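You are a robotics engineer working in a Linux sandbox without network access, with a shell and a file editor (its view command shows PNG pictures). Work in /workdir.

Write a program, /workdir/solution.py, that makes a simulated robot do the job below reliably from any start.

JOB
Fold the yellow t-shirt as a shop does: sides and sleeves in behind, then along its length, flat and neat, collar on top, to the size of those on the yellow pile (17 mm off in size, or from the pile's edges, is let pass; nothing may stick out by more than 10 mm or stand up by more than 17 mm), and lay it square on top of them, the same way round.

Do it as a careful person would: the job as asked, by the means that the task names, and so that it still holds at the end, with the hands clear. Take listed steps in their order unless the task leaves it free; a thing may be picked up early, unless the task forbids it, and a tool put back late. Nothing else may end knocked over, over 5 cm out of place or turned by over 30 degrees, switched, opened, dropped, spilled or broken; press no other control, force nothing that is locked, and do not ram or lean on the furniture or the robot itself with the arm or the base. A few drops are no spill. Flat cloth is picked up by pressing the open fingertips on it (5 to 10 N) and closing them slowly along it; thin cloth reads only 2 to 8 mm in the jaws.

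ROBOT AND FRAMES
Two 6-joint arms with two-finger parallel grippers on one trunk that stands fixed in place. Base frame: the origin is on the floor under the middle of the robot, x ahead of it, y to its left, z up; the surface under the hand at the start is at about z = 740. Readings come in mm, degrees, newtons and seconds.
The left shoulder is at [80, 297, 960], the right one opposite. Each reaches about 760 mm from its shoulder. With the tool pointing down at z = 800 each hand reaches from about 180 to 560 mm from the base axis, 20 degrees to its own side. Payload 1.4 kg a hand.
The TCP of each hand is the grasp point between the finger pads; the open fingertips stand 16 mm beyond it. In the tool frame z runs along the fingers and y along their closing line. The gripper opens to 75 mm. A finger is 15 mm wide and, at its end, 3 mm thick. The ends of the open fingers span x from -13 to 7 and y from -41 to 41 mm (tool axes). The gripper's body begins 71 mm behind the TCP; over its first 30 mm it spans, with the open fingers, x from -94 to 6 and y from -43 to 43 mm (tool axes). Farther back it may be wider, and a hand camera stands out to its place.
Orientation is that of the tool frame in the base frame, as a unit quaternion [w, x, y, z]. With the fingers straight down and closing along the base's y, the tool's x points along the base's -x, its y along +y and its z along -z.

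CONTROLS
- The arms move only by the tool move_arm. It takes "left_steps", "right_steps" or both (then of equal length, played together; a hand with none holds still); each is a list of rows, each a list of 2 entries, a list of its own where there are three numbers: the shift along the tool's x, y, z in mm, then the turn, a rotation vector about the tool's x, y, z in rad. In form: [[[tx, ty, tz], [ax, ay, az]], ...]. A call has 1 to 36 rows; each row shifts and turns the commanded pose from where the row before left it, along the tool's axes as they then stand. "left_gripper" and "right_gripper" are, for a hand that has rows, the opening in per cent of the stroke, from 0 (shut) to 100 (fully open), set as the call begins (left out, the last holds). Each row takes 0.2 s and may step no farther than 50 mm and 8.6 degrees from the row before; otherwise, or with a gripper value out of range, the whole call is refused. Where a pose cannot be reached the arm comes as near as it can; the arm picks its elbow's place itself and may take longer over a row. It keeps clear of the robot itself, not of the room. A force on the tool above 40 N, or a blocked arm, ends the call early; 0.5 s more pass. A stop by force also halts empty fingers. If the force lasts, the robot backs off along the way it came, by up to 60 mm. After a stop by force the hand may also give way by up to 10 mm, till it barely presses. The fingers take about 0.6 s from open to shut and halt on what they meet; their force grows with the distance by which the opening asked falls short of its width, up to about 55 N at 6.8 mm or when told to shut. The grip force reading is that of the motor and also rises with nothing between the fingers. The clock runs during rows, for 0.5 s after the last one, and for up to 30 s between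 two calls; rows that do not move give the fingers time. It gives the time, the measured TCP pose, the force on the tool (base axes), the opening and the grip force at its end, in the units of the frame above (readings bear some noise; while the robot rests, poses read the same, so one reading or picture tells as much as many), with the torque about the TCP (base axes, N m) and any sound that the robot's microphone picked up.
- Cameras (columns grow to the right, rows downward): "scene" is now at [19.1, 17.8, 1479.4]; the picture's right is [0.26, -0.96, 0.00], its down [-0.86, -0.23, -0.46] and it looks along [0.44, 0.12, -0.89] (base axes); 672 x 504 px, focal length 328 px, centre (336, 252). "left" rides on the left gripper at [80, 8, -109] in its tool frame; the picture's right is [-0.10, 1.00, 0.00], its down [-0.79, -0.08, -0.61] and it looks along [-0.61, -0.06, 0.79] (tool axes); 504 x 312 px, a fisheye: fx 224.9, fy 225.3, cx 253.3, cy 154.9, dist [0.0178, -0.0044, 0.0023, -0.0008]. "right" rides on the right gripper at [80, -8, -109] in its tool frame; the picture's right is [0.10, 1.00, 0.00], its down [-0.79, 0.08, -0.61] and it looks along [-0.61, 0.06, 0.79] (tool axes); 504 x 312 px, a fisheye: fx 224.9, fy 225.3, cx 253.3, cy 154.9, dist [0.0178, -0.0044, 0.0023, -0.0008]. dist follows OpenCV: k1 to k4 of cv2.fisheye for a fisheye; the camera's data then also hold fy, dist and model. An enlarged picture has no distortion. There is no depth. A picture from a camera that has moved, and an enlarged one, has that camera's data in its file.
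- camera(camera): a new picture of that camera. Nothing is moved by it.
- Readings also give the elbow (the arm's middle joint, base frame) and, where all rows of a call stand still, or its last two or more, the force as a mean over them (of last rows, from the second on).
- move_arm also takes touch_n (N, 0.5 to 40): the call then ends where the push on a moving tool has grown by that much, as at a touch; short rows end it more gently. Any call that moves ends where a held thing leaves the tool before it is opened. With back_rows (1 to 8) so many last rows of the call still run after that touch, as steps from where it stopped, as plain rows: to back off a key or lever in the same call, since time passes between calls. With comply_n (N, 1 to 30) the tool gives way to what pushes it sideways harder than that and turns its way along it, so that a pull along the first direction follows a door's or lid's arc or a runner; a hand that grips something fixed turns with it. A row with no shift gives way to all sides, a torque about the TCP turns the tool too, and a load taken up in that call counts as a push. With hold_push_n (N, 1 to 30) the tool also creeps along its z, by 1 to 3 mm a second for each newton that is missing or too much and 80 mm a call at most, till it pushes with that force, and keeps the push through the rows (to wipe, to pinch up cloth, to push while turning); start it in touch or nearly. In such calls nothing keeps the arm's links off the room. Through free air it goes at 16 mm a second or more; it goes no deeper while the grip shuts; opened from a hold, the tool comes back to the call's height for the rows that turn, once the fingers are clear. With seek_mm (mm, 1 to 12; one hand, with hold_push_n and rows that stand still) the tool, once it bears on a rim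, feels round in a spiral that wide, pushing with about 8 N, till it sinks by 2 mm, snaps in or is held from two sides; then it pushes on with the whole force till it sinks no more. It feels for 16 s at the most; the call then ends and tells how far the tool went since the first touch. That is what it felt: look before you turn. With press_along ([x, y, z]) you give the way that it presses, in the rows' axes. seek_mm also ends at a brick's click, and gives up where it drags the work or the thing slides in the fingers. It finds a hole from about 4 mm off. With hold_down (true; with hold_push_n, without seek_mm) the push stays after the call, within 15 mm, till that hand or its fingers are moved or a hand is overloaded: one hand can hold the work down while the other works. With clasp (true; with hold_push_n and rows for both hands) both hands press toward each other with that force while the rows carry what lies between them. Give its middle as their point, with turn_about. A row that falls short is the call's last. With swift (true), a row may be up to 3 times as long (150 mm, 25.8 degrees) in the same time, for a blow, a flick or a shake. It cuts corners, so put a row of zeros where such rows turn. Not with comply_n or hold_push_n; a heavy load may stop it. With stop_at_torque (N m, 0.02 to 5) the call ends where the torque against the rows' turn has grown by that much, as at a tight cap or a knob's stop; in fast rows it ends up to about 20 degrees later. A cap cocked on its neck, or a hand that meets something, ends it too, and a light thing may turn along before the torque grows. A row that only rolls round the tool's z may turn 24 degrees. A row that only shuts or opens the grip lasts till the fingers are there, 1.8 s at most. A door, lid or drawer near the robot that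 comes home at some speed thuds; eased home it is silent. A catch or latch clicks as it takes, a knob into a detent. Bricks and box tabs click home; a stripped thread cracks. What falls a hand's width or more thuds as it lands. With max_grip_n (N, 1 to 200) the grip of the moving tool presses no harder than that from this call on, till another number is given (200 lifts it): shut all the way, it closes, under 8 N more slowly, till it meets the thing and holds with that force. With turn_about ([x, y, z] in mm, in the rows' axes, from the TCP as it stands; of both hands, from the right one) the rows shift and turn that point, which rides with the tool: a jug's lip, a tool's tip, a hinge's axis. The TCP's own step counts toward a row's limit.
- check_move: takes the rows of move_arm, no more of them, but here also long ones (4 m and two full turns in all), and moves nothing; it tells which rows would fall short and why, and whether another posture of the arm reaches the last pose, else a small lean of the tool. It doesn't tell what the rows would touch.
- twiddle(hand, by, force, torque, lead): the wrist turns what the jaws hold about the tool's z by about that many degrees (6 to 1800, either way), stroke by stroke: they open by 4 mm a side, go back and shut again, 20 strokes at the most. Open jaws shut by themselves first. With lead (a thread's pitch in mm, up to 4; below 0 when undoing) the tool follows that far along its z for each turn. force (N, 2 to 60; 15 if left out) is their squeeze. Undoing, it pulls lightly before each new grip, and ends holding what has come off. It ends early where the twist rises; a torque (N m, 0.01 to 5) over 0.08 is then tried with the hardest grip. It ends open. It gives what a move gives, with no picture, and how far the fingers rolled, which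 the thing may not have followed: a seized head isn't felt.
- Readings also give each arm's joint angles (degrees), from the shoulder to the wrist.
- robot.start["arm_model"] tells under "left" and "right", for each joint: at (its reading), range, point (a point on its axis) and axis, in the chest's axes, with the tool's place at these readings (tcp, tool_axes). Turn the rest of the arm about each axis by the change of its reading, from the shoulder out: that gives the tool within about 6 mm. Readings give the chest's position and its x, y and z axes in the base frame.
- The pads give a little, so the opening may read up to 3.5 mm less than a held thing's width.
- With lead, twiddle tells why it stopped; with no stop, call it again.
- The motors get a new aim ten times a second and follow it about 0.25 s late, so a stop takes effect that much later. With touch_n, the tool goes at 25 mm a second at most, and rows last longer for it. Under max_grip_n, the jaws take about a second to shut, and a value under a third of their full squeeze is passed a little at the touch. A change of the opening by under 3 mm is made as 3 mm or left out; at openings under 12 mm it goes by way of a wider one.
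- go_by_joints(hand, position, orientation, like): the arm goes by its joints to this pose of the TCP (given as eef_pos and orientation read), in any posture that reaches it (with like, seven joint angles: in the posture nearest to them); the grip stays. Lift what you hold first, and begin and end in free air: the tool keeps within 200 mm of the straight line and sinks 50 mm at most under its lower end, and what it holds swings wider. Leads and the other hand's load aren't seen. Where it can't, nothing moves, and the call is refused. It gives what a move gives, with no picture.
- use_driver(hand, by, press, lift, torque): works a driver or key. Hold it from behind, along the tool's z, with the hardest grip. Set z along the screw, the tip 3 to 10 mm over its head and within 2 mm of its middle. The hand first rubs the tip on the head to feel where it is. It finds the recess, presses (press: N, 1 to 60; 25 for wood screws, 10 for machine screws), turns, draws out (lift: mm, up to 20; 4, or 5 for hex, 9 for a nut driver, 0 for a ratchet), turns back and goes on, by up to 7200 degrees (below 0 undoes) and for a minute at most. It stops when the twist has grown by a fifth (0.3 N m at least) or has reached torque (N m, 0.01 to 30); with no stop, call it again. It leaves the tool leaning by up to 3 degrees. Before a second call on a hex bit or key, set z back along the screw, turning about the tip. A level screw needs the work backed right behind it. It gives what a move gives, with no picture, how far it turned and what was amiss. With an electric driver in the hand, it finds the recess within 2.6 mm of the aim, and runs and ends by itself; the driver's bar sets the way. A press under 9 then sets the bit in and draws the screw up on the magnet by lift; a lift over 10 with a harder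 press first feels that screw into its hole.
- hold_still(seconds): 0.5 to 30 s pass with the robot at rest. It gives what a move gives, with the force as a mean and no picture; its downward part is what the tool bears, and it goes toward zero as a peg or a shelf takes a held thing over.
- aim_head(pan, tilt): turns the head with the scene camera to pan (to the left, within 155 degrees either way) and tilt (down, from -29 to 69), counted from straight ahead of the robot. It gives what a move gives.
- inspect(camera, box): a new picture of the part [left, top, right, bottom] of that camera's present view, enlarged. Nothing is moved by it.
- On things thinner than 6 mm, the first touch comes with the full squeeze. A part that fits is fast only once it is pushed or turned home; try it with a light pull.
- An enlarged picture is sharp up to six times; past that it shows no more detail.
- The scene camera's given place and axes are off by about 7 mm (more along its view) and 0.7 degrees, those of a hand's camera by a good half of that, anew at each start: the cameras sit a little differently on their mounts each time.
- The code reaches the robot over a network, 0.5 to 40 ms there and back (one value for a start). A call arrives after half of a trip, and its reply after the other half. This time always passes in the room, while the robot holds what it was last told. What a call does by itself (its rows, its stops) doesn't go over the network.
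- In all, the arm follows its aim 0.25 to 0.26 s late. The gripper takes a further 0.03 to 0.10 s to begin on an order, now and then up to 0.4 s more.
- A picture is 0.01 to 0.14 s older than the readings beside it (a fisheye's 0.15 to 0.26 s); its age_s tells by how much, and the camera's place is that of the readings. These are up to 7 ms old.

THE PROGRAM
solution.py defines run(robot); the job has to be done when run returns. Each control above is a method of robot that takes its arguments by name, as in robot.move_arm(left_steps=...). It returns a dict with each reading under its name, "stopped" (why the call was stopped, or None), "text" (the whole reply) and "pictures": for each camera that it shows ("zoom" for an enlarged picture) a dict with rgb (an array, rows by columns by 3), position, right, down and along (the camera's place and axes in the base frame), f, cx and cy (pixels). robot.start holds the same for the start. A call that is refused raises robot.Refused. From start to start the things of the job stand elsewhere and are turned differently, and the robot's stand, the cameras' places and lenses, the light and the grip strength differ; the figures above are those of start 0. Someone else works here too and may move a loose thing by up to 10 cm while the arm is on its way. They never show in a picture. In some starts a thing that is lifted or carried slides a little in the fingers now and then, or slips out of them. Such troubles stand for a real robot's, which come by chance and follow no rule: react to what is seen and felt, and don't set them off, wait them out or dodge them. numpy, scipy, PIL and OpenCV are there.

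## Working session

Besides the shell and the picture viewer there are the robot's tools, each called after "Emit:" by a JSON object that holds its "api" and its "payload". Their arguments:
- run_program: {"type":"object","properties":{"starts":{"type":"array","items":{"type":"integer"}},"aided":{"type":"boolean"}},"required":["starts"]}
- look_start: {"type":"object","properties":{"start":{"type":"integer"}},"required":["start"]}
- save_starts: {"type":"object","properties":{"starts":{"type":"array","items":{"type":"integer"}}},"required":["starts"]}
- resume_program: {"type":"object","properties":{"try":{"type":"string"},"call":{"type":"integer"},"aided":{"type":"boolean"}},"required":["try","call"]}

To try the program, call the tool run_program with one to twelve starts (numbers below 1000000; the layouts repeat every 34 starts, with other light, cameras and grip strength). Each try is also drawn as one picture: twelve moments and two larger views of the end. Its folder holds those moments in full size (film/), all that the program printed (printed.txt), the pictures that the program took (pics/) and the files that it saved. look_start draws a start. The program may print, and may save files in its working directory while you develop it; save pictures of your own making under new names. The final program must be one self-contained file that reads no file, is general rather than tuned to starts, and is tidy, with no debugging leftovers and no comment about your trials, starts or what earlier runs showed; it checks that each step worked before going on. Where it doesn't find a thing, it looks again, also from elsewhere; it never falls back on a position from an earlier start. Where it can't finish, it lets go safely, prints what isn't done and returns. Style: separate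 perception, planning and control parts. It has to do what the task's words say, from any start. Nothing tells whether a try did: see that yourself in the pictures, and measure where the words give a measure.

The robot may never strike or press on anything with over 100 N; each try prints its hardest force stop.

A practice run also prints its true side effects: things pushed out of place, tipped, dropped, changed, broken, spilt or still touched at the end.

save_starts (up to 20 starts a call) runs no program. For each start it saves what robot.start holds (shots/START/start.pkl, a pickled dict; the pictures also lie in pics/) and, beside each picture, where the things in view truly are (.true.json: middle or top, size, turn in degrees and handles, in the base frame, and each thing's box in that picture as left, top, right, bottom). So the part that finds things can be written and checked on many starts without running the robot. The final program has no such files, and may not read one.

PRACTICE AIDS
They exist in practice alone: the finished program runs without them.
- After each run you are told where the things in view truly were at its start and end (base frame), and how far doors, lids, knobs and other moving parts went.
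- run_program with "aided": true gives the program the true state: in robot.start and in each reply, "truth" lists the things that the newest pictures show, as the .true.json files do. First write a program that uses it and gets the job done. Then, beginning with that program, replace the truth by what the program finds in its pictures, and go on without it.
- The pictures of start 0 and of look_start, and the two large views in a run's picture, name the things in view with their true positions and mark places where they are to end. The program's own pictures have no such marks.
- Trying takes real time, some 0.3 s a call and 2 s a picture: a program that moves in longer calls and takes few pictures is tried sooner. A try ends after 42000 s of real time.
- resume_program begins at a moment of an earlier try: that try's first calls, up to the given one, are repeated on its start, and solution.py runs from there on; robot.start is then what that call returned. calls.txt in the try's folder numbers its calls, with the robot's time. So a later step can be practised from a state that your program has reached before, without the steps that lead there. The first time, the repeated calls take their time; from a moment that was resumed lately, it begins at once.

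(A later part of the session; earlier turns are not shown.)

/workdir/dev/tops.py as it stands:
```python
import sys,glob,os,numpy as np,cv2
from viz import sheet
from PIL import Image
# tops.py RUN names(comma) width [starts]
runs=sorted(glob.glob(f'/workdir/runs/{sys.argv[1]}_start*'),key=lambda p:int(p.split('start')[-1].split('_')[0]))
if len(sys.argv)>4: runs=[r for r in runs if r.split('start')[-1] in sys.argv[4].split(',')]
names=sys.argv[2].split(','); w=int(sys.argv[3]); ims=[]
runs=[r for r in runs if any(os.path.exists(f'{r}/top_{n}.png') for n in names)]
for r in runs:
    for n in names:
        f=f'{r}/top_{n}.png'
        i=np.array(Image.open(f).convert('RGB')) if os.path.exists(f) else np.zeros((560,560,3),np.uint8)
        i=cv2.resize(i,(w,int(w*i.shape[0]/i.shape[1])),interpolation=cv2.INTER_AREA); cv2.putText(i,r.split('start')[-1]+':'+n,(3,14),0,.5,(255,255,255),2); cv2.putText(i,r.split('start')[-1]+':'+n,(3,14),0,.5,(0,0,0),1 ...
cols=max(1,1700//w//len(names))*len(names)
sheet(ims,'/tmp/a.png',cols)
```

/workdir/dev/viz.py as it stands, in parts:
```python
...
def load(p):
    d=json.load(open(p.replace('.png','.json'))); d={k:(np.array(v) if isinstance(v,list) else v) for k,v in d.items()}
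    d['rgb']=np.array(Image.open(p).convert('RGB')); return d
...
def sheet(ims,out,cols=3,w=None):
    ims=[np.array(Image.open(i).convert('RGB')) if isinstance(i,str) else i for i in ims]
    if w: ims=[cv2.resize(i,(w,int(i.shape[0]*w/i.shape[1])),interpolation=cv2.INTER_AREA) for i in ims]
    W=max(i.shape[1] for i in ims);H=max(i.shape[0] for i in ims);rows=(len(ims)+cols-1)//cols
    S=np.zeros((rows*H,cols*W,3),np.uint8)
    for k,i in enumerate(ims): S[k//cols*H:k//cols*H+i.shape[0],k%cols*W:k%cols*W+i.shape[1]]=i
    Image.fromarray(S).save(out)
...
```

```bash
cd /workdir/runs/026_start651; sed -n '/^3:/,/^5:/p' log.txt | cut -c1-220; cat /workdir/shots/0/pics/000_scene.true.json | head -c 2500
```

```text
3: at [654.3 264.7] -130.1 shift [ -4.  -38.9] 4.0 left [85. 88. 89. 89. 89. 88. 87. 86. 85. 85.] right [-91. -91. -89. -88. -86. -84. -84. -87. -90. -96.] end 429 [404. 414. 422. 417. 416. 416. 419. 425. 428. 420.]
  left sees: change [-1.2 -5.9 -1.9] [ 0.1  1.  -0.9] share 0.93 n 670 surprise 13
[press 7] t=122.2 real=3132 gap=322
    l tip=[337.7  17.8 739.1] e=[-4.4  3.9  2.1] h/l/t=-41/15/5 F=[ 2.1 -1.5  9.9] o=53.9
  left touch: off -5.9 sd 2.9
  landed {'left': (array([ 1.3,  9.6, -4.5]), 2.4, np.float64(13.0))}
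  right sees: change [5.9 1.5 2.2] [ 0.5 -0.8 -0.1] share 0.53 n 201 surprise 3
[press 2] t=137.4 real=4263 gap=48
    r tip=[ 434.5 -101.   740.3] e=[-10.7 -12.2  -0.7] h/l/t=137/12/-10 F=[-0.3  2.  17.8] o=53.5
  right touch: off -3.7 sd 3.0
  landed {'right': (array([-28.1, -30.7,  -6.8]), 0.0, np.float64(18.9))}
  MISSED ['right']
[press 2] t=144.6 real=4810 gap=37
    r tip=[437.8 -85.7 742.8] e=[-7.6 -3.3  1.8] h/l/t=138/13/-11 F=[ 0.1  2.6 18.8] o=61.6
  right touch: off -1.2 sd 2.8
  landed {'right': (array([-14.8,  -5.6,  -4.6]), 3.5, np.float64(16.3))}
  corners {'left': (408.0, -77.0), 'right': (420.0, 68.0)} got {'left': array([383.1, -87.3]), 'right': array([418.9,  60.3])}
[towed] t=152.1 real=5371 gap=60
    l tip=[183.5  22.7 925.6] e=[ 1.2  1.  -2.1] h/l/t=-63/33/3 F=[ 1.3 -2.2  0.7] o=2.1
    r tip=[ 237.9 -125.3  899.5] e=[-15.8 -11.6 -22.8] h/l/t=117/26/-9 F=[2.  0.3 0. ] o=3.1
  TRUTH top 942 own [[463, 90, 749], [480, 56, 754], [202, 6, 875], [264, -57, 857]] neck [205, -68, 928] corners [[180, 26, 928], [247, -148, 895], [513, 0, 745], [446, 150, 743]]
  SLAB [370, -526, 771] -18 tilt 0
  SLAB [379, -524, 750] -20 tilt 0
  hem guess [469.2  72.2] -153.9 found [-12.5  -6.3] -1.7 share 0.79 hands [289.7  14.9]
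  TRUTH top 822 own [[464, 88, 749], [477, 53, 754], [421, -17, 750], [401, 131, 749]] neck [452, 69, 814] corners [[277, 95, 751], [342, -76, 766], [508, -4, 745], [433, 158, 797]]
[laid] t=157.3 real=5809 gap=54
    l tip=[435.3 154.7 789.8] e=[-1.1  1.1 -5.2] h/l/t=-66/32/-1 F=[-3.  -0.8 -0.4] o=2.1
    r tip=[479.4   7.  794.3] e=[-13.9  -4.4  -0.7] h/l/t=115/26/-5 F=[-5.7 -3.  -0.8] o=3.1
  TRUTH top 782 own [[464, 88, 749], [477, 51, 751], [421, -17, 750], [399, 131, 748]] neck [496, 84, 748] corners [[276, 95, 750], [341, -76, 766], [524, 7, 749], [457, 163, 764]]
  SLAB [370, -526, 771] -18 tilt 0
  SLAB [379, -524, 750] -20 tilt 0
5: at [301.4  11.9] 21.0 shift [1.  7.8] -3.4 left [92. 90. 88. 88. 89. 89. 89. 88. 90.] right [-92. -89. -89. -88. -89. -90. -89. -91. -87.] end 222 [194. 208. 211. 222. 204. 201. 197. 194. 202. 205.]
{"time_s": 0.0, "things": [{"name": "yellow t-shirt", "centre": [487.0, 161.0, 742.0], "corners": [[243.0, 13.0, 742.0], [581.0, -100.0, 743.0], [621.0, 403.0, 743.0], [270.0, 345.0, 742.0]], "top_z": 748.0, "own_corners": [[270.0, 345.0, 742.0], [243.0, 13.0, 742.0], [581.0, -100.0, 743.0], [621.0, 403.0, 743.0]], "lies_open": 1.0, "neck": [689.0, 145.0, 742.0], "box": [238, 157, 413, 319]}, {"name": "folded yellow t-shirt", "centre": [367.0, -370.0, 771.0], "size": [189.0, 229.0, 21.0], "yaw": -70.0, "tilt": 0, "foot_top_z": [761.0, 782.0], "box": [495, 261, 601, 359]}, {"name": "folded yellow t-shirt", "centre": [375.0, -361.0, 750.0], "size": [189.0, 229.0, 21.0], "yaw": -72.0, "tilt": 0, "foot_top_z": [738.0, 762.0], "box": [489, 264, 540, 357]}]}
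```

```bash
cd /workdir/dev; python3 tops.py 026 7,b,d 280 590,637,696,731,751,804,844,551; for s in 751 590 731; do echo == $s; sed -n '/^7:/,/^\[e\]/p' ../runs/026_start$s/log.txt | grep -v SLAB | cut -c1-200; done
```

```text
== 751
7: at [ 482.5 -182.7] 30.0 shift [10.   1.5] 4.2 left [96. 93. 92. 91. 90. 90. 89. 89. 89.] right [-76. -94. -91. -91. -90. -89. -89. -91. -87.] end 228 [175. 218. 226. 221. 216. 214. 215. 216. 229. 2
  right sees: change [7.  3.9 2.4] [-0.9 -1.8  1.4] share 0.68 n 332 surprise 11
[press 2] t=176.3 real=5108 gap=518
    r tip=[ 564.2 -224.3  743.3] e=[ 0.5 -1.  -2. ] h/l/t=29/11/14 F=[ 3.8 -0.2 10.9] o=54.0
[shut] t=178.5 real=5314 gap=517
    r tip=[ 562.6 -218.7  741.3] e=[ 5.5 -6.5  1.7] h/l/t=29/10/13 F=[ 3.1 -0.9  8.3] o=5.8
  got [ 51.4 -71.2] edge -91.0 at 50
  drag at 50 grip [ 39.4 -66.2] span 337 turn -24 slip [-16.6 -13.  -10.7  -9.2  -8.2] end 2.0 T [ 252.  -389.1] 5.7 clamp [-1.1 10.5]
[b] t=182.9 real=5775 gap=528
    r tip=[ 377.9 -401.7  833.5] e=[ 6.2 -4.6 -6.5] h/l/t=13/12/23 F=[ 4.5 -0.7 -1.1] o=5.6
  TRUTH top 871 own [[524, -338, 750], [508, -392, 779], [502, -301, 786], [492, -316, 775]] neck [550, -380, 742] corners [[369, -422, 843], [523, -460, 755], [564, -287, 751], [367, -268, 786]]
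  PRINT b [102.1  12.6] 5.8 score 0.82 grip in it [ 18.6 -28. ] planned 5.7
[d] t=184.7 real=5984 gap=532
    r tip=[ 307.9 -449.   793.4] e=[ 1.  -0.4 -4.6] h/l/t=8/11/24 F=[0.9 0.  1.1] o=5.6
  TRUTH top 825 own [[472, -364, 791], [451, -421, 798], [433, -330, 803], [430, -345, 791]] neck [495, -399, 764] corners [[292, -461, 796], [489, -485, 769], [503, -307, 790], [298, -296, 790]]
  PRINT d [ 23.8 -16.7] -3.7 score 0.93 grip in it [ 29.2 -53.8] planned 0.0
  TRUE ERROR [ 29.8 -15.4] -9.6
[e] t=186.0 real=6168 gap=532
== 590
7: at [ 528.  -219.8] 14.4 shift [15.  16.8] -4.9 left [89. 93. 93. 93. 90. 88. 88. 89. 93.] right [-90. -98. -92. -90. -91. -90. -88. -88. -90.] end 227 [203. 224. 223. 224. 214. 209. 209. 209. 218. 
  right sees: change [-3.5  8.1  1.3] [-0.1 -0.2  1.6] share 0.63 n 335 surprise 8
[press 2] t=198.8 real=6572 gap=519
    r tip=[ 595.2 -284.1  739.3] e=[-0.3 -2.4 -5.9] h/l/t=15/16/13 F=[-1.6  0.7  8.5] o=53.2
[shut] t=201.5 real=6777 gap=519
    r tip=[ 593.1 -276.   736.7] e=[ 1.4 -5.5  1.1] h/l/t=13/15/13 F=[-2.3 -1.6  8.3] o=6.1
  got [ 49.  -70.7] edge -92.0 at 50
  drag at 50 grip [ 37.  -65.7] span 333 turn -35 slip [-13.6 -14.8 -15.9 -16.8 -17.3] end 2.0 T [ 250.6 -302.2] -20.4 clamp [-0.9 15.2]
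[b] t=205.9 real=7146 gap=526
    r tip=[ 356.9 -372.5  837. ] e=[ 1.6 -0.5 -3. ] h/l/t=-9/16/24 F=[ 2.5 -0.5 -0.6] o=5.7
  TRUTH top 873 own [[505, -320, 771], [489, -373, 788], [505, -292, 785], [487, -327, 787]] neck [516, -365, 742] corners [[334, -381, 858], [498, -439, 759], [556, -274, 762], [363, -229, 792]]
  PRINT b [86.4 28.6] 4.1 score 0.72 grip in it [ 33.8 -51.9] planned 9.9
[d] t=208.1 real=7342 gap=519
    r tip=[ 272.7 -377.7  798.4] e=[0.8 2.2 0.4] h/l/t=-21/8/20 F=[-2.1  1.4 -0.7] o=5.7
  TRUTH top 835 own [[442, -341, 790], [419, -392, 793], [440, -315, 797], [417, -347, 789]] neck [477, -395, 775] corners [[253, -385, 811], [432, -476, 773], [500, -301, 802], [310, -229, 794]]
  PRINT d [ 8.9 -2.9] 2.4 score 0.85 grip in it [ 35.6 -57. ] planned 0.0
  TRUE ERROR [12.4 -1.9] -1.4
[e] t=209.4 real=7425 gap=514
== 731
7: at [ 405.3 -241.7] 26.5 shift [ 9.  10.8] -1.6 left [100. 101. 100. 101. 100.  99.  97.  96.  97.] right [ -89. -101.  -99.  -99.  -97. -101.  -99.  -97.  -93.] end 234 [208. 226. 237. 226. 219. 21
  right sees: change [ 2.   7.7 -0.7] [-0.5 -0.5  1.5] share 0.57 n 328 surprise 7
[press 12] t=187.9 real=5964 gap=520
    r tip=[ 486.7 -294.4  741.2] e=[-0.8  0.   6. ] h/l/t=26/9/14 F=[ 1.4 -0.7 10.3] o=53.6
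[shut] t=190.1 real=6142 gap=520
    r tip=[ 485.9 -280.   739.6] e=[5.5 1.9 2. ] h/l/t=26/12/14 F=[ 3.2 -1.4  8. ] o=6.5
  got [ 55.1 -70.2] edge -99.0 at 50
  drag at 50 grip [ 43.1 -65.2] span 353 turn 2 slip [-21.   -7.3   1.7   7.6  11.1] end 2.0 T [ 263.7 -560.2] 28.1 clamp [-0.5 11.7]
[b] t=194.4 real=6533 gap=532
    r tip=[ 351.3 -511.8  837.9] e=[ 2.3 -2.2 -2.1] h/l/t=23/12/24 F=[-2.3  2.8 -1. ] o=6.3
  TRUTH top 871 own [[424, -350, 773], [440, -395, 793], [395, -341, 782], [410, -388, 794]] neck [474, -382, 751] corners [[257, -389, 759], [337, -516, 856], [513, -420, 766], [430, -286, 766]]
  PRINT b [67.2 60.2] 3.3 score 0.72 grip in it [ 29.7 -53.8] planned -3.6
[d] t=196.2 real=6658 gap=534
    r tip=[ 340.2 -590.6  793.8] e=[ 4.  -0.  -4.2] h/l/t=30/12/24 F=[-2.7  4.3 -0.2] o=6.3
  TRUTH top 826 own [[398, -404, 792], [419, -450, 792], [374, -406, 808], [388, -448, 786]] neck [465, -414, 778] corners [[228, -449, 793], [328, -595, 810], [503, -480, 783], [400, -339, 809]]
  PRINT d [14.1 15.9] 6.8 score 0.92 grip in it [ 30.3 -69. ] planned 0.0
  TRUE ERROR [12.1 17.4] 7.6
[e] t=197.6 real=6773 gap=535
```

View /tmp/a.png

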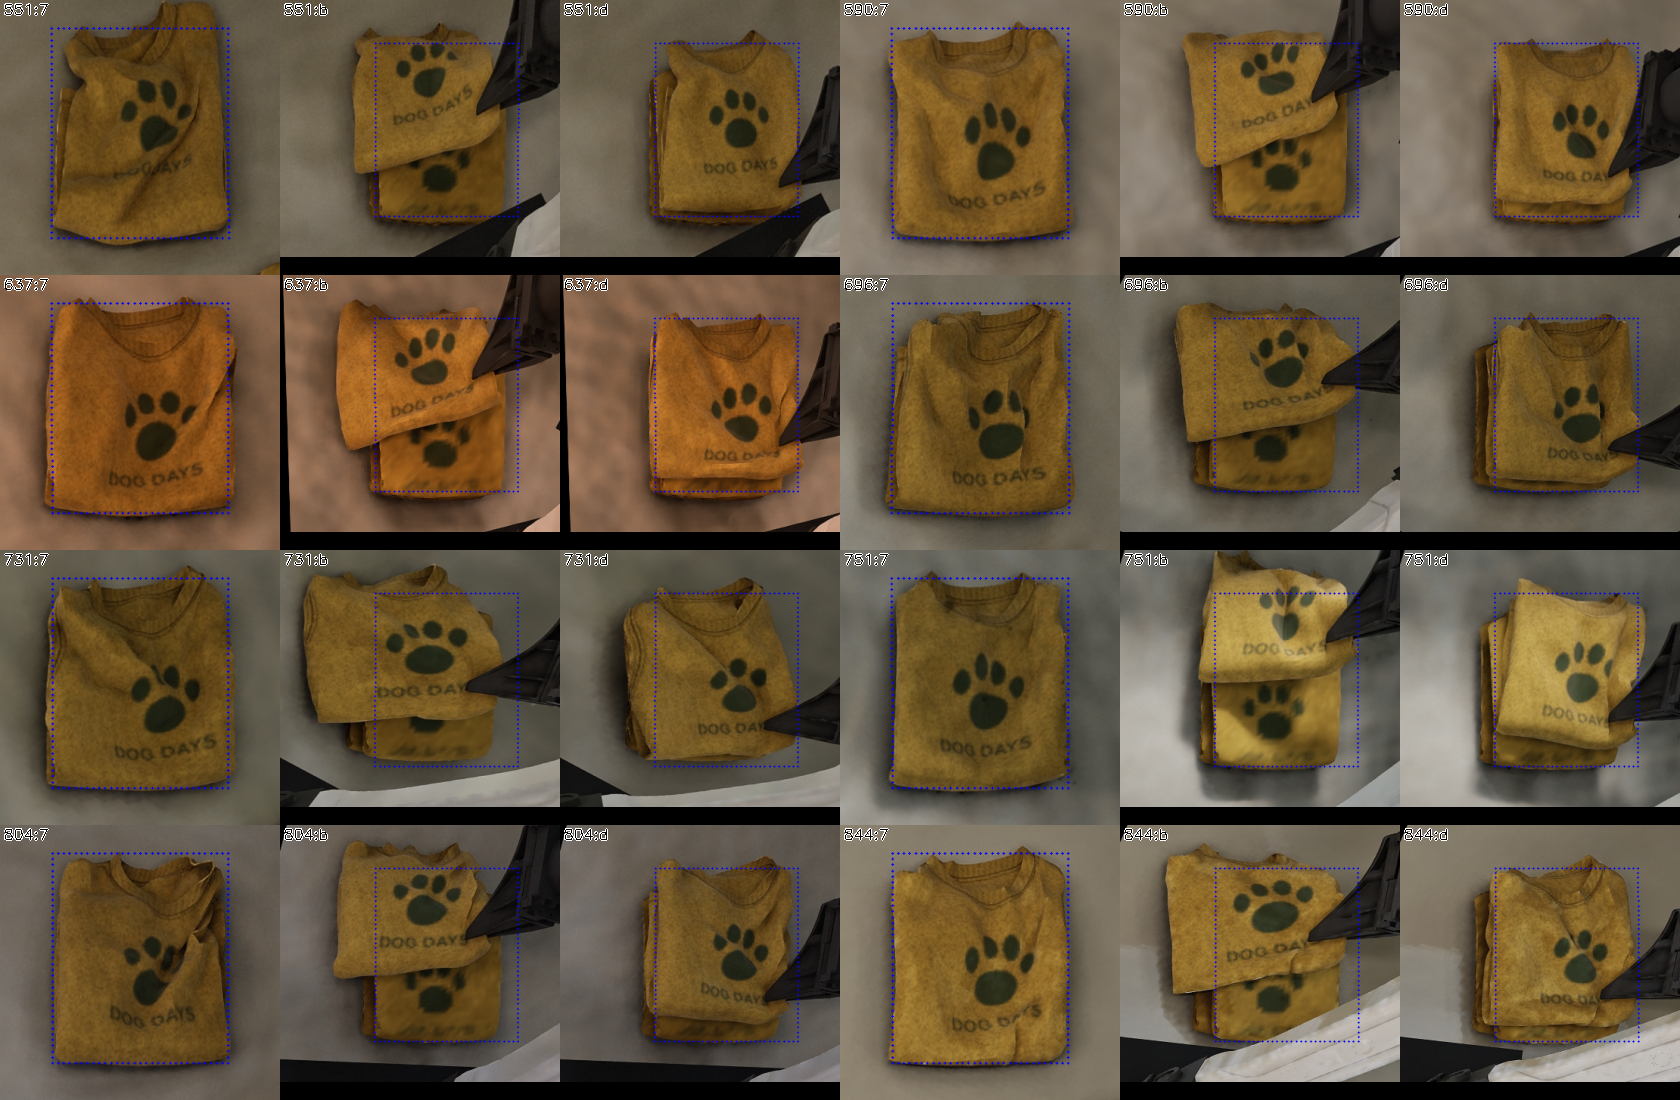

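```bash
cd /workdir/dev; cat > t41.py <<'E'
import sys,glob,pickle,numpy as np,cv2
from viz import sheet
ims=[]
for s in sys.argv[2].split(','):
    shots=pickle.load(open(f'/workdir/runs/{sys.argv[1]}_start{s}/shots.pkl','rb'))[0]
    for k in sys.argv[3].split(','):
        i=shots[k]['rgb'].copy(); cv2.putText(i,f'{s}:{k}',(3,14),0,.5,(255,255,255),2); ims.append(i)
sheet(ims,'/tmp/a.png',int(sys.argv[4]))
E
python3 t41.py 026 590,731,751,804,844,534 ref,b,d 3
```

```text
(no output)
```

View /tmp/a.png

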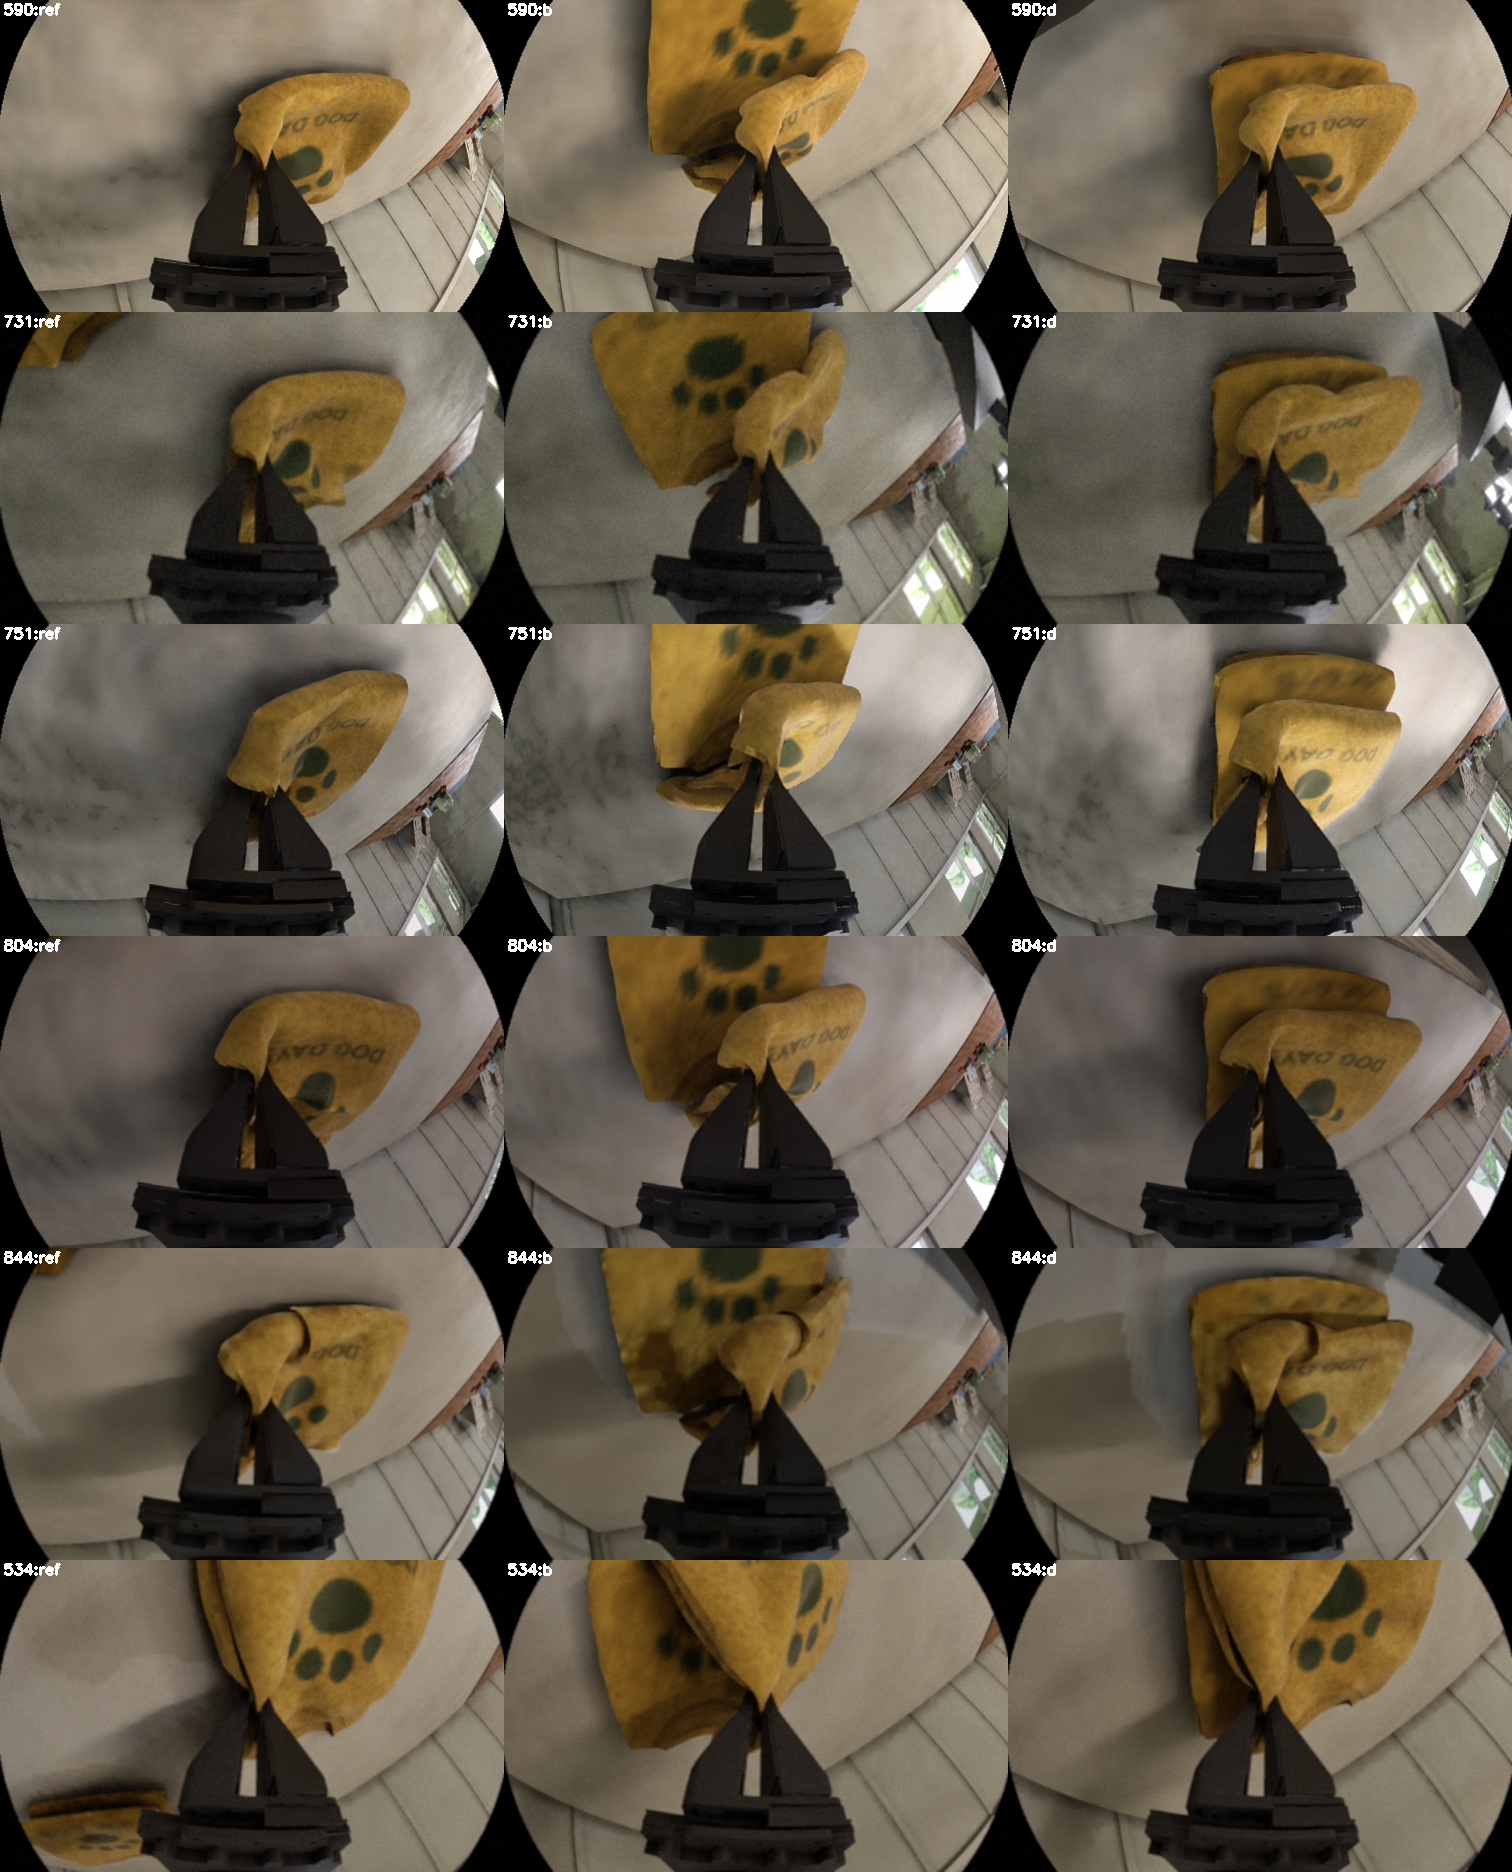

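```bash
cd /workdir/dev; python3 tops.py 026 3,t,l,5 210; for s in 551 637 751 508 844; do echo == $s; sed -n '/^3:/,/^5:/p' ../runs/026_start$s/log.txt | grep -v SLAB | cut -c1-200; done
```

```text
== 551
3: at [666.3 247. ] -132.8 shift [ -2.  -18.9] 1.6 left [89. 91. 92. 91. 92. 90. 88. 86. 84. 86.] right [-88. -92. -92. -92. -90. -88. -88. -87. -85. -84.] end 432 [384. 422. 422. 417. 416. 416. 421. 
  left sees: change [ 7.9 -5.4  2.1] [-0.1  0.2 -0.6] share 0.84 n 588 surprise 14
  right sees: change [0.7 0.2 2.3] [ 0.1 -0.5 -0. ] share 0.69 n 282 surprise 1
[press 12] t=117.9 real=2790 gap=43
    l tip=[334.9  -3.7 739.9] e=[-4.9  3.  -2.1] h/l/t=-43/32/6 F=[ 0.5 -1.6  9.6] o=53.8
    r tip=[440.3 -97.4 734.6] e=[0.1 0.3 3.6] h/l/t=136/14/-3 F=[-1.3 -0.7 10.3] o=53.8
  left touch: off -5.1 sd 2.8
  right touch: off -9.4 sd 3.1
  landed {'left': (array([ 2.9,  8.1, -4.2]), 2.3, np.float64(9.0)), 'right': (array([12.1,  3.6, -4.3]), 4.1, np.float64(9.5))}
  corners {'left': (423.0, -67.0), 'right': (421.5, 68.5)} got {'left': array([400.1, -70.4]), 'right': array([395.7,  74.9])}
[towed] t=124.6 real=3423 gap=61
    l tip=[186.7  14.5 933.2] e=[-0.2  1.5  1.9] h/l/t=-65/33/3 F=[ 1.2 -1.8  0.2] o=2.2
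    r tip=[ 253.9 -114.7  918.7] e=[ 0.2 -0.3  0.1] h/l/t=114/25/-3 F=[2.1 1.5 0.6] o=4.0
  TRUTH top 956 own [[475, 112, 751], [480, 60, 757], [216, 8, 894], [310, -48, 863]] neck [218, -42, 937] corners [[191, 32, 935], [272, -124, 936], [525, -6, 744], [460, 158, 742]]
  hem guess [488.6  66.5] -156.6 found [ 8.7 -5.4] 2.7 share 0.77 hands [284.   -8.2]
  TRUTH top 859 own [[477, 116, 751], [481, 59, 756], [472, 113, 782], [422, 73, 746]] neck [479, 80, 823] corners [[320, 94, 754], [407, -63, 755], [541, 30, 804], [461, 158, 742]]
[laid] t=129.7 real=3880 gap=50
    l tip=[454.1 132.5 797.2] e=[ 1.8 -1.6  2.2] h/l/t=-64/34/0 F=[-2.4  0.7  0.7] o=2.2
    r tip=[504.5   5.5 800.9] e=[3.8 7.4 5.9] h/l/t=111/30/-8 F=[-0.3  0.5  0.4] o=4.0
  TRUTH top 783 own [[476, 116, 750], [483, 56, 753], [484, 127, 760], [422, 74, 747]] neck [550, 119, 742] corners [[320, 94, 755], [407, -63, 754], [617, 66, 742], [510, 179, 746]]
5: at [343.8   1.8] 27.5 shift [44.   0.1] 1.3 left [91. 92. 92. 91. 90. 89. 87. 85. 63.] right [-86. -93. -89. -90. -92. -91. -93. -81. -81.] end 252 [140. 245. 252. 249. 249. 226. 211. 212. 218. 215
== 637
3: at [681.4 243.8] -134.3 shift [  1.  -19.1] 1.1 left [94. 92. 95. 95. 94. 93. 91. 90. 91. 88.] right [-91. -94. -93. -94. -96. -95. -92. -91. -91. -84.] end 438 [384. 423. 432. 426. 424. 424. 427. 
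  left sees: change [ 3.6 -5.  -2.6] [ 0.8  0.6 -1. ] share 0.89 n 624 surprise 14
  right sees: change [0.1 0.9 4.3] [ 0.3 -0.2 -0.5] share 0.59 n 270 surprise 4
[press 12] t=115.0 real=2919 gap=42
    l tip=[348.3  -0.3 740.2] e=[-0.8 -2.5  3.2] h/l/t=-45/33/6 F=[ 0.4  0.1 10.1] o=54.0
    r tip=[454.8 -94.8 738.5] e=[-0.1 -2.2  7.5] h/l/t=135/20/-2 F=[ 0.8  0.5 11.3] o=54.0
  left touch: off -4.8 sd 2.8
  right touch: off -5.5 sd 3.0
  landed {'left': (array([ 8.9,  3.6, -3.8]), 3.2, np.float64(10.6)), 'right': (array([ 7.5,  2.6, -2.8]), 4.3, np.float64(12.4))}
  corners {'left': (420.0, -69.0), 'right': (414.0, 73.0)} got {'left': array([396.2, -65.2]), 'right': array([391.9,  76.6])}
[towed] t=122.1 real=3566 gap=59
    l tip=[185.8  14.4 935. ] e=[ 0.3 -0.3  1.9] h/l/t=-66/34/3 F=[ 2.3 -3.1  0.7] o=3.6
    r tip=[ 257.  -117.   917.6] e=[1.  1.4 0.6] h/l/t=114/25/-4 F=[1.4 1.2 1.2] o=4.4
  TRUTH top 957 own [[424, 144, 751], [451, 65, 747], [189, 9, 898], [255, -29, 855]] neck [196, -53, 941] corners [[160, 32, 928], [248, -130, 941], [485, 5, 751], [407, 173, 746]]
  hem guess [485.1  61.3] -157.2 found [ 11.5 -39.7] 5.9 share 0.60 hands [278.6  11.1]
  TRUTH top 824 own [[423, 144, 751], [448, 62, 747], [387, 129, 765], [356, 109, 750]] neck [414, 80, 805] corners [[239, 103, 756], [326, -72, 755], [479, 0, 750], [407, 174, 742]]
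[laid] t=127.1 real=3978 gap=50
    l tip=[413.3 151.8 793.1] e=[-2.4 -1.1 -1.9] h/l/t=-62/33/-0 F=[-3.3 -0.4  0.4] o=3.6
    r tip=[463.3  11.2 791. ] e=[-6.  -0.1 -4. ] h/l/t=120/25/1 F=[-5.4 -3.2  0.3] o=4.4
  TRUTH top 777 own [[423, 144, 750], [447, 63, 746], [389, 130, 760], [356, 110, 750]] neck [474, 116, 742] corners [[240, 104, 757], [325, -72, 753], [514, 30, 750], [423, 184, 759]]
5: at [288.2  14.1] 27.4 shift [12.  12.4] -1.2 left [95. 97. 99. 99. 99. 99. 97. 95. 92.] right [-100.  -97.  -98.  -99.  -99.  -99. -100.  -90.  -92.] end 230 [223. 223. 231. 223. 218. 215. 213. 214
== 751
3: at [672.8 265.1] -131.8 shift [ -8.  -35.5] 1.7 left [78. 80. 81. 83. 84. 84. 85. 84. 86. 86.] right [-81. -82. -81. -79. -85. -84. -81. -84. -88. -89.] end 438 [411. 421. 433. 427. 425. 425. 426. 
  left sees: change [ 5.3 -5.6 -0.4] [ 0.4  0.8 -0.3] share 0.75 n 402 surprise 13
  right sees: change [ 0.  -1.  -0.2] [-0.4 -0.3 -0.1] share 0.55 n 257 surprise 1
[press 17] t=116.8 real=2695 gap=39
    l tip=[350.8   6.7 739.4] e=[-0.6 -3.8  7.4] h/l/t=-42/33/5 F=[ 0.1 -0.6 13.1] o=54.2
    r tip=[451.7 -87.1 733.3] e=[-0.  -1.3  7.3] h/l/t=137/22/-2 F=[ 3.9  3.4 13.3] o=53.5
  left touch: off -5.6 sd 2.8
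  right touch: off -10.7 sd 3.0
  landed {'left': (array([ 7.4,  1.6, -4.9]), 3.2, np.float64(9.4)), 'right': (array([ 7.8,  2.1, -6.6]), 3.8, np.float64(10.9))}
  corners {'left': (419.0, -70.0), 'right': (424.0, 69.0)} got {'left': array([397.8, -65.5]), 'right': array([402.2,  73.4])}
[towed] t=123.7 real=3236 gap=51
    l tip=[187.   15.6 931.1] e=[ 1.  -0.3  2.2] h/l/t=-64/34/3 F=[ 1.2 -2.8  1. ] o=3.1
    r tip=[ 255.1 -113.2  919.7] e=[ 1.5  1.7 -1.4] h/l/t=116/25/-4 F=[2.3 1.4 1.4] o=3.6
  TRUTH top 948 own [[459, 124, 755], [487, 67, 757], [201, 18, 887], [286, -42, 870]] neck [208, -56, 935] corners [[177, 34, 927], [266, -125, 939], [508, 21, 753], [433, 167, 747]]
  hem guess [485.1  72.5] -155.2 found [ -2.  -19.1] 0.3 share 0.74 hands [294.1  17.7]
  TRUTH top 810 own [[460, 121, 756], [483, 65, 755], [415, 140, 770], [417, 119, 751]] neck [440, 81, 799] corners [[280, 106, 755], [367, -54, 772], [506, 15, 750], [433, 174, 787]]
[laid] t=128.4 real=3599 gap=41
    l tip=[435.9 153.7 792.6] e=[-3.1  0.  -2.4] h/l/t=-65/33/-1 F=[-2.8 -0.9  0.9] o=3.1
    r tip=[488.   16.4 789.6] e=[-4.1  0.1 -5.4] h/l/t=116/25/-0 F=[-5.6 -3.2 -0.9] o=3.6
  TRUTH top 777 own [[462, 121, 753], [484, 66, 749], [417, 141, 765], [419, 120, 751]] neck [517, 122, 742] corners [[281, 107, 755], [369, -54, 744], [552, 48, 759], [471, 188, 743]]
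5: at [312.3  23.1] 25.0 shift [20.   9.4] -0.1 left [90. 89. 90. 91. 90. 89. 89. 87. 87.] right [-81. -93. -89. -89. -89. -89. -88. -88. -88.] end 230 [172. 229. 228. 225. 219. 216. 214. 215. 228. 21
== 508
3: at [665.7 258.7] -131.1 shift [ -4.  -30.1] 3.0 left [67. 73. 79. 82. 86. 86. 86. 87. 88. 85.] right [-75. -76. -80. -83. -83. -85. -86. -88. -87. -88.] end 427 [400. 410. 417. 412. 410. 411. 414. 
  left sees: change [  6.9 -11.1   3.9] [-0.3 -0.5 -1.2] share 0.84 n 638 surprise 16
  right sees: change [ 2.2 -0.4  1.2] [ 0.  -0.6 -0.1] share 0.57 n 268 surprise 1
[press 12] t=122.1 real=2867 gap=38
    l tip=[351.2   6.9 739.4] e=[-3.4 -0.3 -2.6] h/l/t=-41/34/5 F=[ 0.4  0.2 10. ] o=53.7
    r tip=[453.9 -89.2 736.8] e=[0.6 1.  5.8] h/l/t=137/13/-3 F=[ 0.3 -0.5  8.2] o=53.9
  left touch: off -5.6 sd 2.8
  right touch: off -7.2 sd 3.0
  landed {'left': (array([ 6.1,  5.2, -4.6]), 2.8, np.float64(10.4)), 'right': (array([ 7.2,  5.1, -3.9]), 4.4, np.float64(10.1))}
  corners {'left': (409.0, -69.0), 'right': (417.5, 69.5)} got {'left': array([386.1, -67.8]), 'right': array([393.9,  71.5])}
[towed] t=130.0 real=3525 gap=55
    l tip=[188.2  18.  928.5] e=[0.3 2.5 1. ] h/l/t=-64/33/3 F=[ 0.9 -1.8  0.4] o=2.9
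    r tip=[ 252.6 -114.8  919.9] e=[ 0.2  1.2 -2.6] h/l/t=114/25/-3 F=[2.4 1.  1.1] o=4.1
  TRUTH top 956 own [[482, 95, 753], [487, 62, 761], [217, 15, 896], [291, -33, 848]] neck [220, -44, 940] corners [[192, 39, 917], [272, -122, 945], [520, 12, 744], [458, 151, 742]]
  hem guess [478.2  67.6] -155.5 found [ 0.4 -1.2] 1.4 share 0.44 hands [283.3  -5.9]
  TRUTH top 833 own [[488, 95, 754], [496, 60, 760], [461, 124, 766], [407, 84, 749]] neck [472, 73, 812] corners [[305, 94, 759], [385, -66, 747], [531, 6, 792], [463, 159, 776]]
[laid] t=134.8 real=3932 gap=58
    l tip=[447.6 134.6 790.7] e=[ 0.6 -0.2 -4.3] h/l/t=-65/33/-0 F=[-3.2 -0.5  0. ] o=2.9
    r tip=[508.1   6.9 801.8] e=[3.  6.7 6.8] h/l/t=113/28/-6 F=[-1.1 -0.4 -0.4] o=4.1
  TRUTH top 779 own [[488, 94, 752], [495, 60, 757], [460, 128, 762], [407, 84, 749]] neck [536, 113, 742] corners [[305, 93, 758], [385, -66, 746], [584, 35, 753], [492, 178, 749]]
5: at [323.7   7.3] 24.3 shift [24.  12.1] -1.6 left [86. 85. 90. 90. 89. 88. 86. 82. 83.] right [-92. -91. -89. -88. -88. -88. -87. -85. -79.] end 229 [161. 228. 226. 230. 216. 210. 206. 210. 215. 20
== 844
3: at [662.  253.1] -132.4 shift [ -4.  -22.9] 1.2 left [81. 80. 84. 86. 88. 89. 89. 89. 90. 91.] right [-84. -82. -81. -85. -87. -89. -89. -89. -90. -84.] end 429 [387. 410. 426. 418. 416. 417. 418. 
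  left sees: change [ 1.4 -8.   0.6] [ 0.4  0.4 -1.1] share 0.88 n 609 surprise 12
  right sees: change [ 0.1 -1.7  1.1] [ 0.  -0.3 -0.1] share 0.74 n 287 surprise 1
[press 12] t=115.5 real=2537 gap=38
    l tip=[345.2   9.1 739.9] e=[ 1.3 -2.3  7.9] h/l/t=-43/34/6 F=[ 0.5  1.4 12. ] o=54.1
    r tip=[449.8 -95.1 736.9] e=[4.  0.  5.9] h/l/t=137/19/-4 F=[ 3.6  1.1 12.2] o=54.1
  left touch: off -5.1 sd 2.7
  right touch: off -7.1 sd 3.0
  landed {'left': (array([13.6,  4.3, -4. ]), 3.8, np.float64(12.3)), 'right': (array([11.9,  3.8, -2.3]), 3.8, np.float64(6.8))}
  corners {'left': (408.0, -72.0), 'right': (418.0, 75.0)} got {'left': array([380.7, -64.9]), 'right': array([392.2,  81.2])}
[towed] t=122.2 real=3104 gap=54
    l tip=[189.9  18.4 926.7] e=[ 3.4  0.1 -0.2] h/l/t=-64/34/3 F=[ 2.6 -3.4  0.7] o=3.4
    r tip=[ 255.1 -120.9  921.5] e=[ 0.4  0.1 -1.6] h/l/t=116/26/-4 F=[0.9 1.  0.9] o=3.8
  TRUTH top 957 own [[453, 116, 752], [448, 58, 752], [207, 8, 897], [263, -55, 876]] neck [213, -59, 945] corners [[179, 37, 927], [270, -135, 932], [505, 5, 755], [430, 155, 752]]
  hem guess [477.2  69.3] -155.1 found [  6.1 -11.3] 2.6 share 0.80 hands [277.6  -1.1]
  TRUTH top 825 own [[457, 117, 751], [454, 54, 747], [429, 129, 766], [423, 102, 749]] neck [448, 72, 813] corners [[276, 93, 750], [359, -66, 746], [509, 0, 748], [429, 171, 793]]
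[laid] t=127.1 real=3518 gap=46
    l tip=[428.5 143.3 791.3] e=[-0.4  0.4 -3.7] h/l/t=-63/33/-0 F=[-2.4  0.2  0. ] o=3.4
    r tip=[494.1   6.3 792.2] e=[-1.7  3.2 -2.8] h/l/t=117/26/-2 F=[-4.  -1.8  0.5] o=3.8
  TRUTH top 777 own [[458, 118, 750], [455, 55, 746], [430, 129, 760], [425, 102, 749]] neck [519, 117, 742] corners [[277, 94, 750], [360, -65, 756], [560, 33, 747], [460, 181, 753]]
5: at [311.3   5.5] 27.2 shift [20.   8.3] -0.2 left [92. 91. 91. 89. 90. 89. 90. 90. 90.] right [-88. -91. -90. -90. -91. -91. -91. -91. -86.] end 235 [219. 224. 233. 229. 222. 218. 217. 216. 214. 20
```

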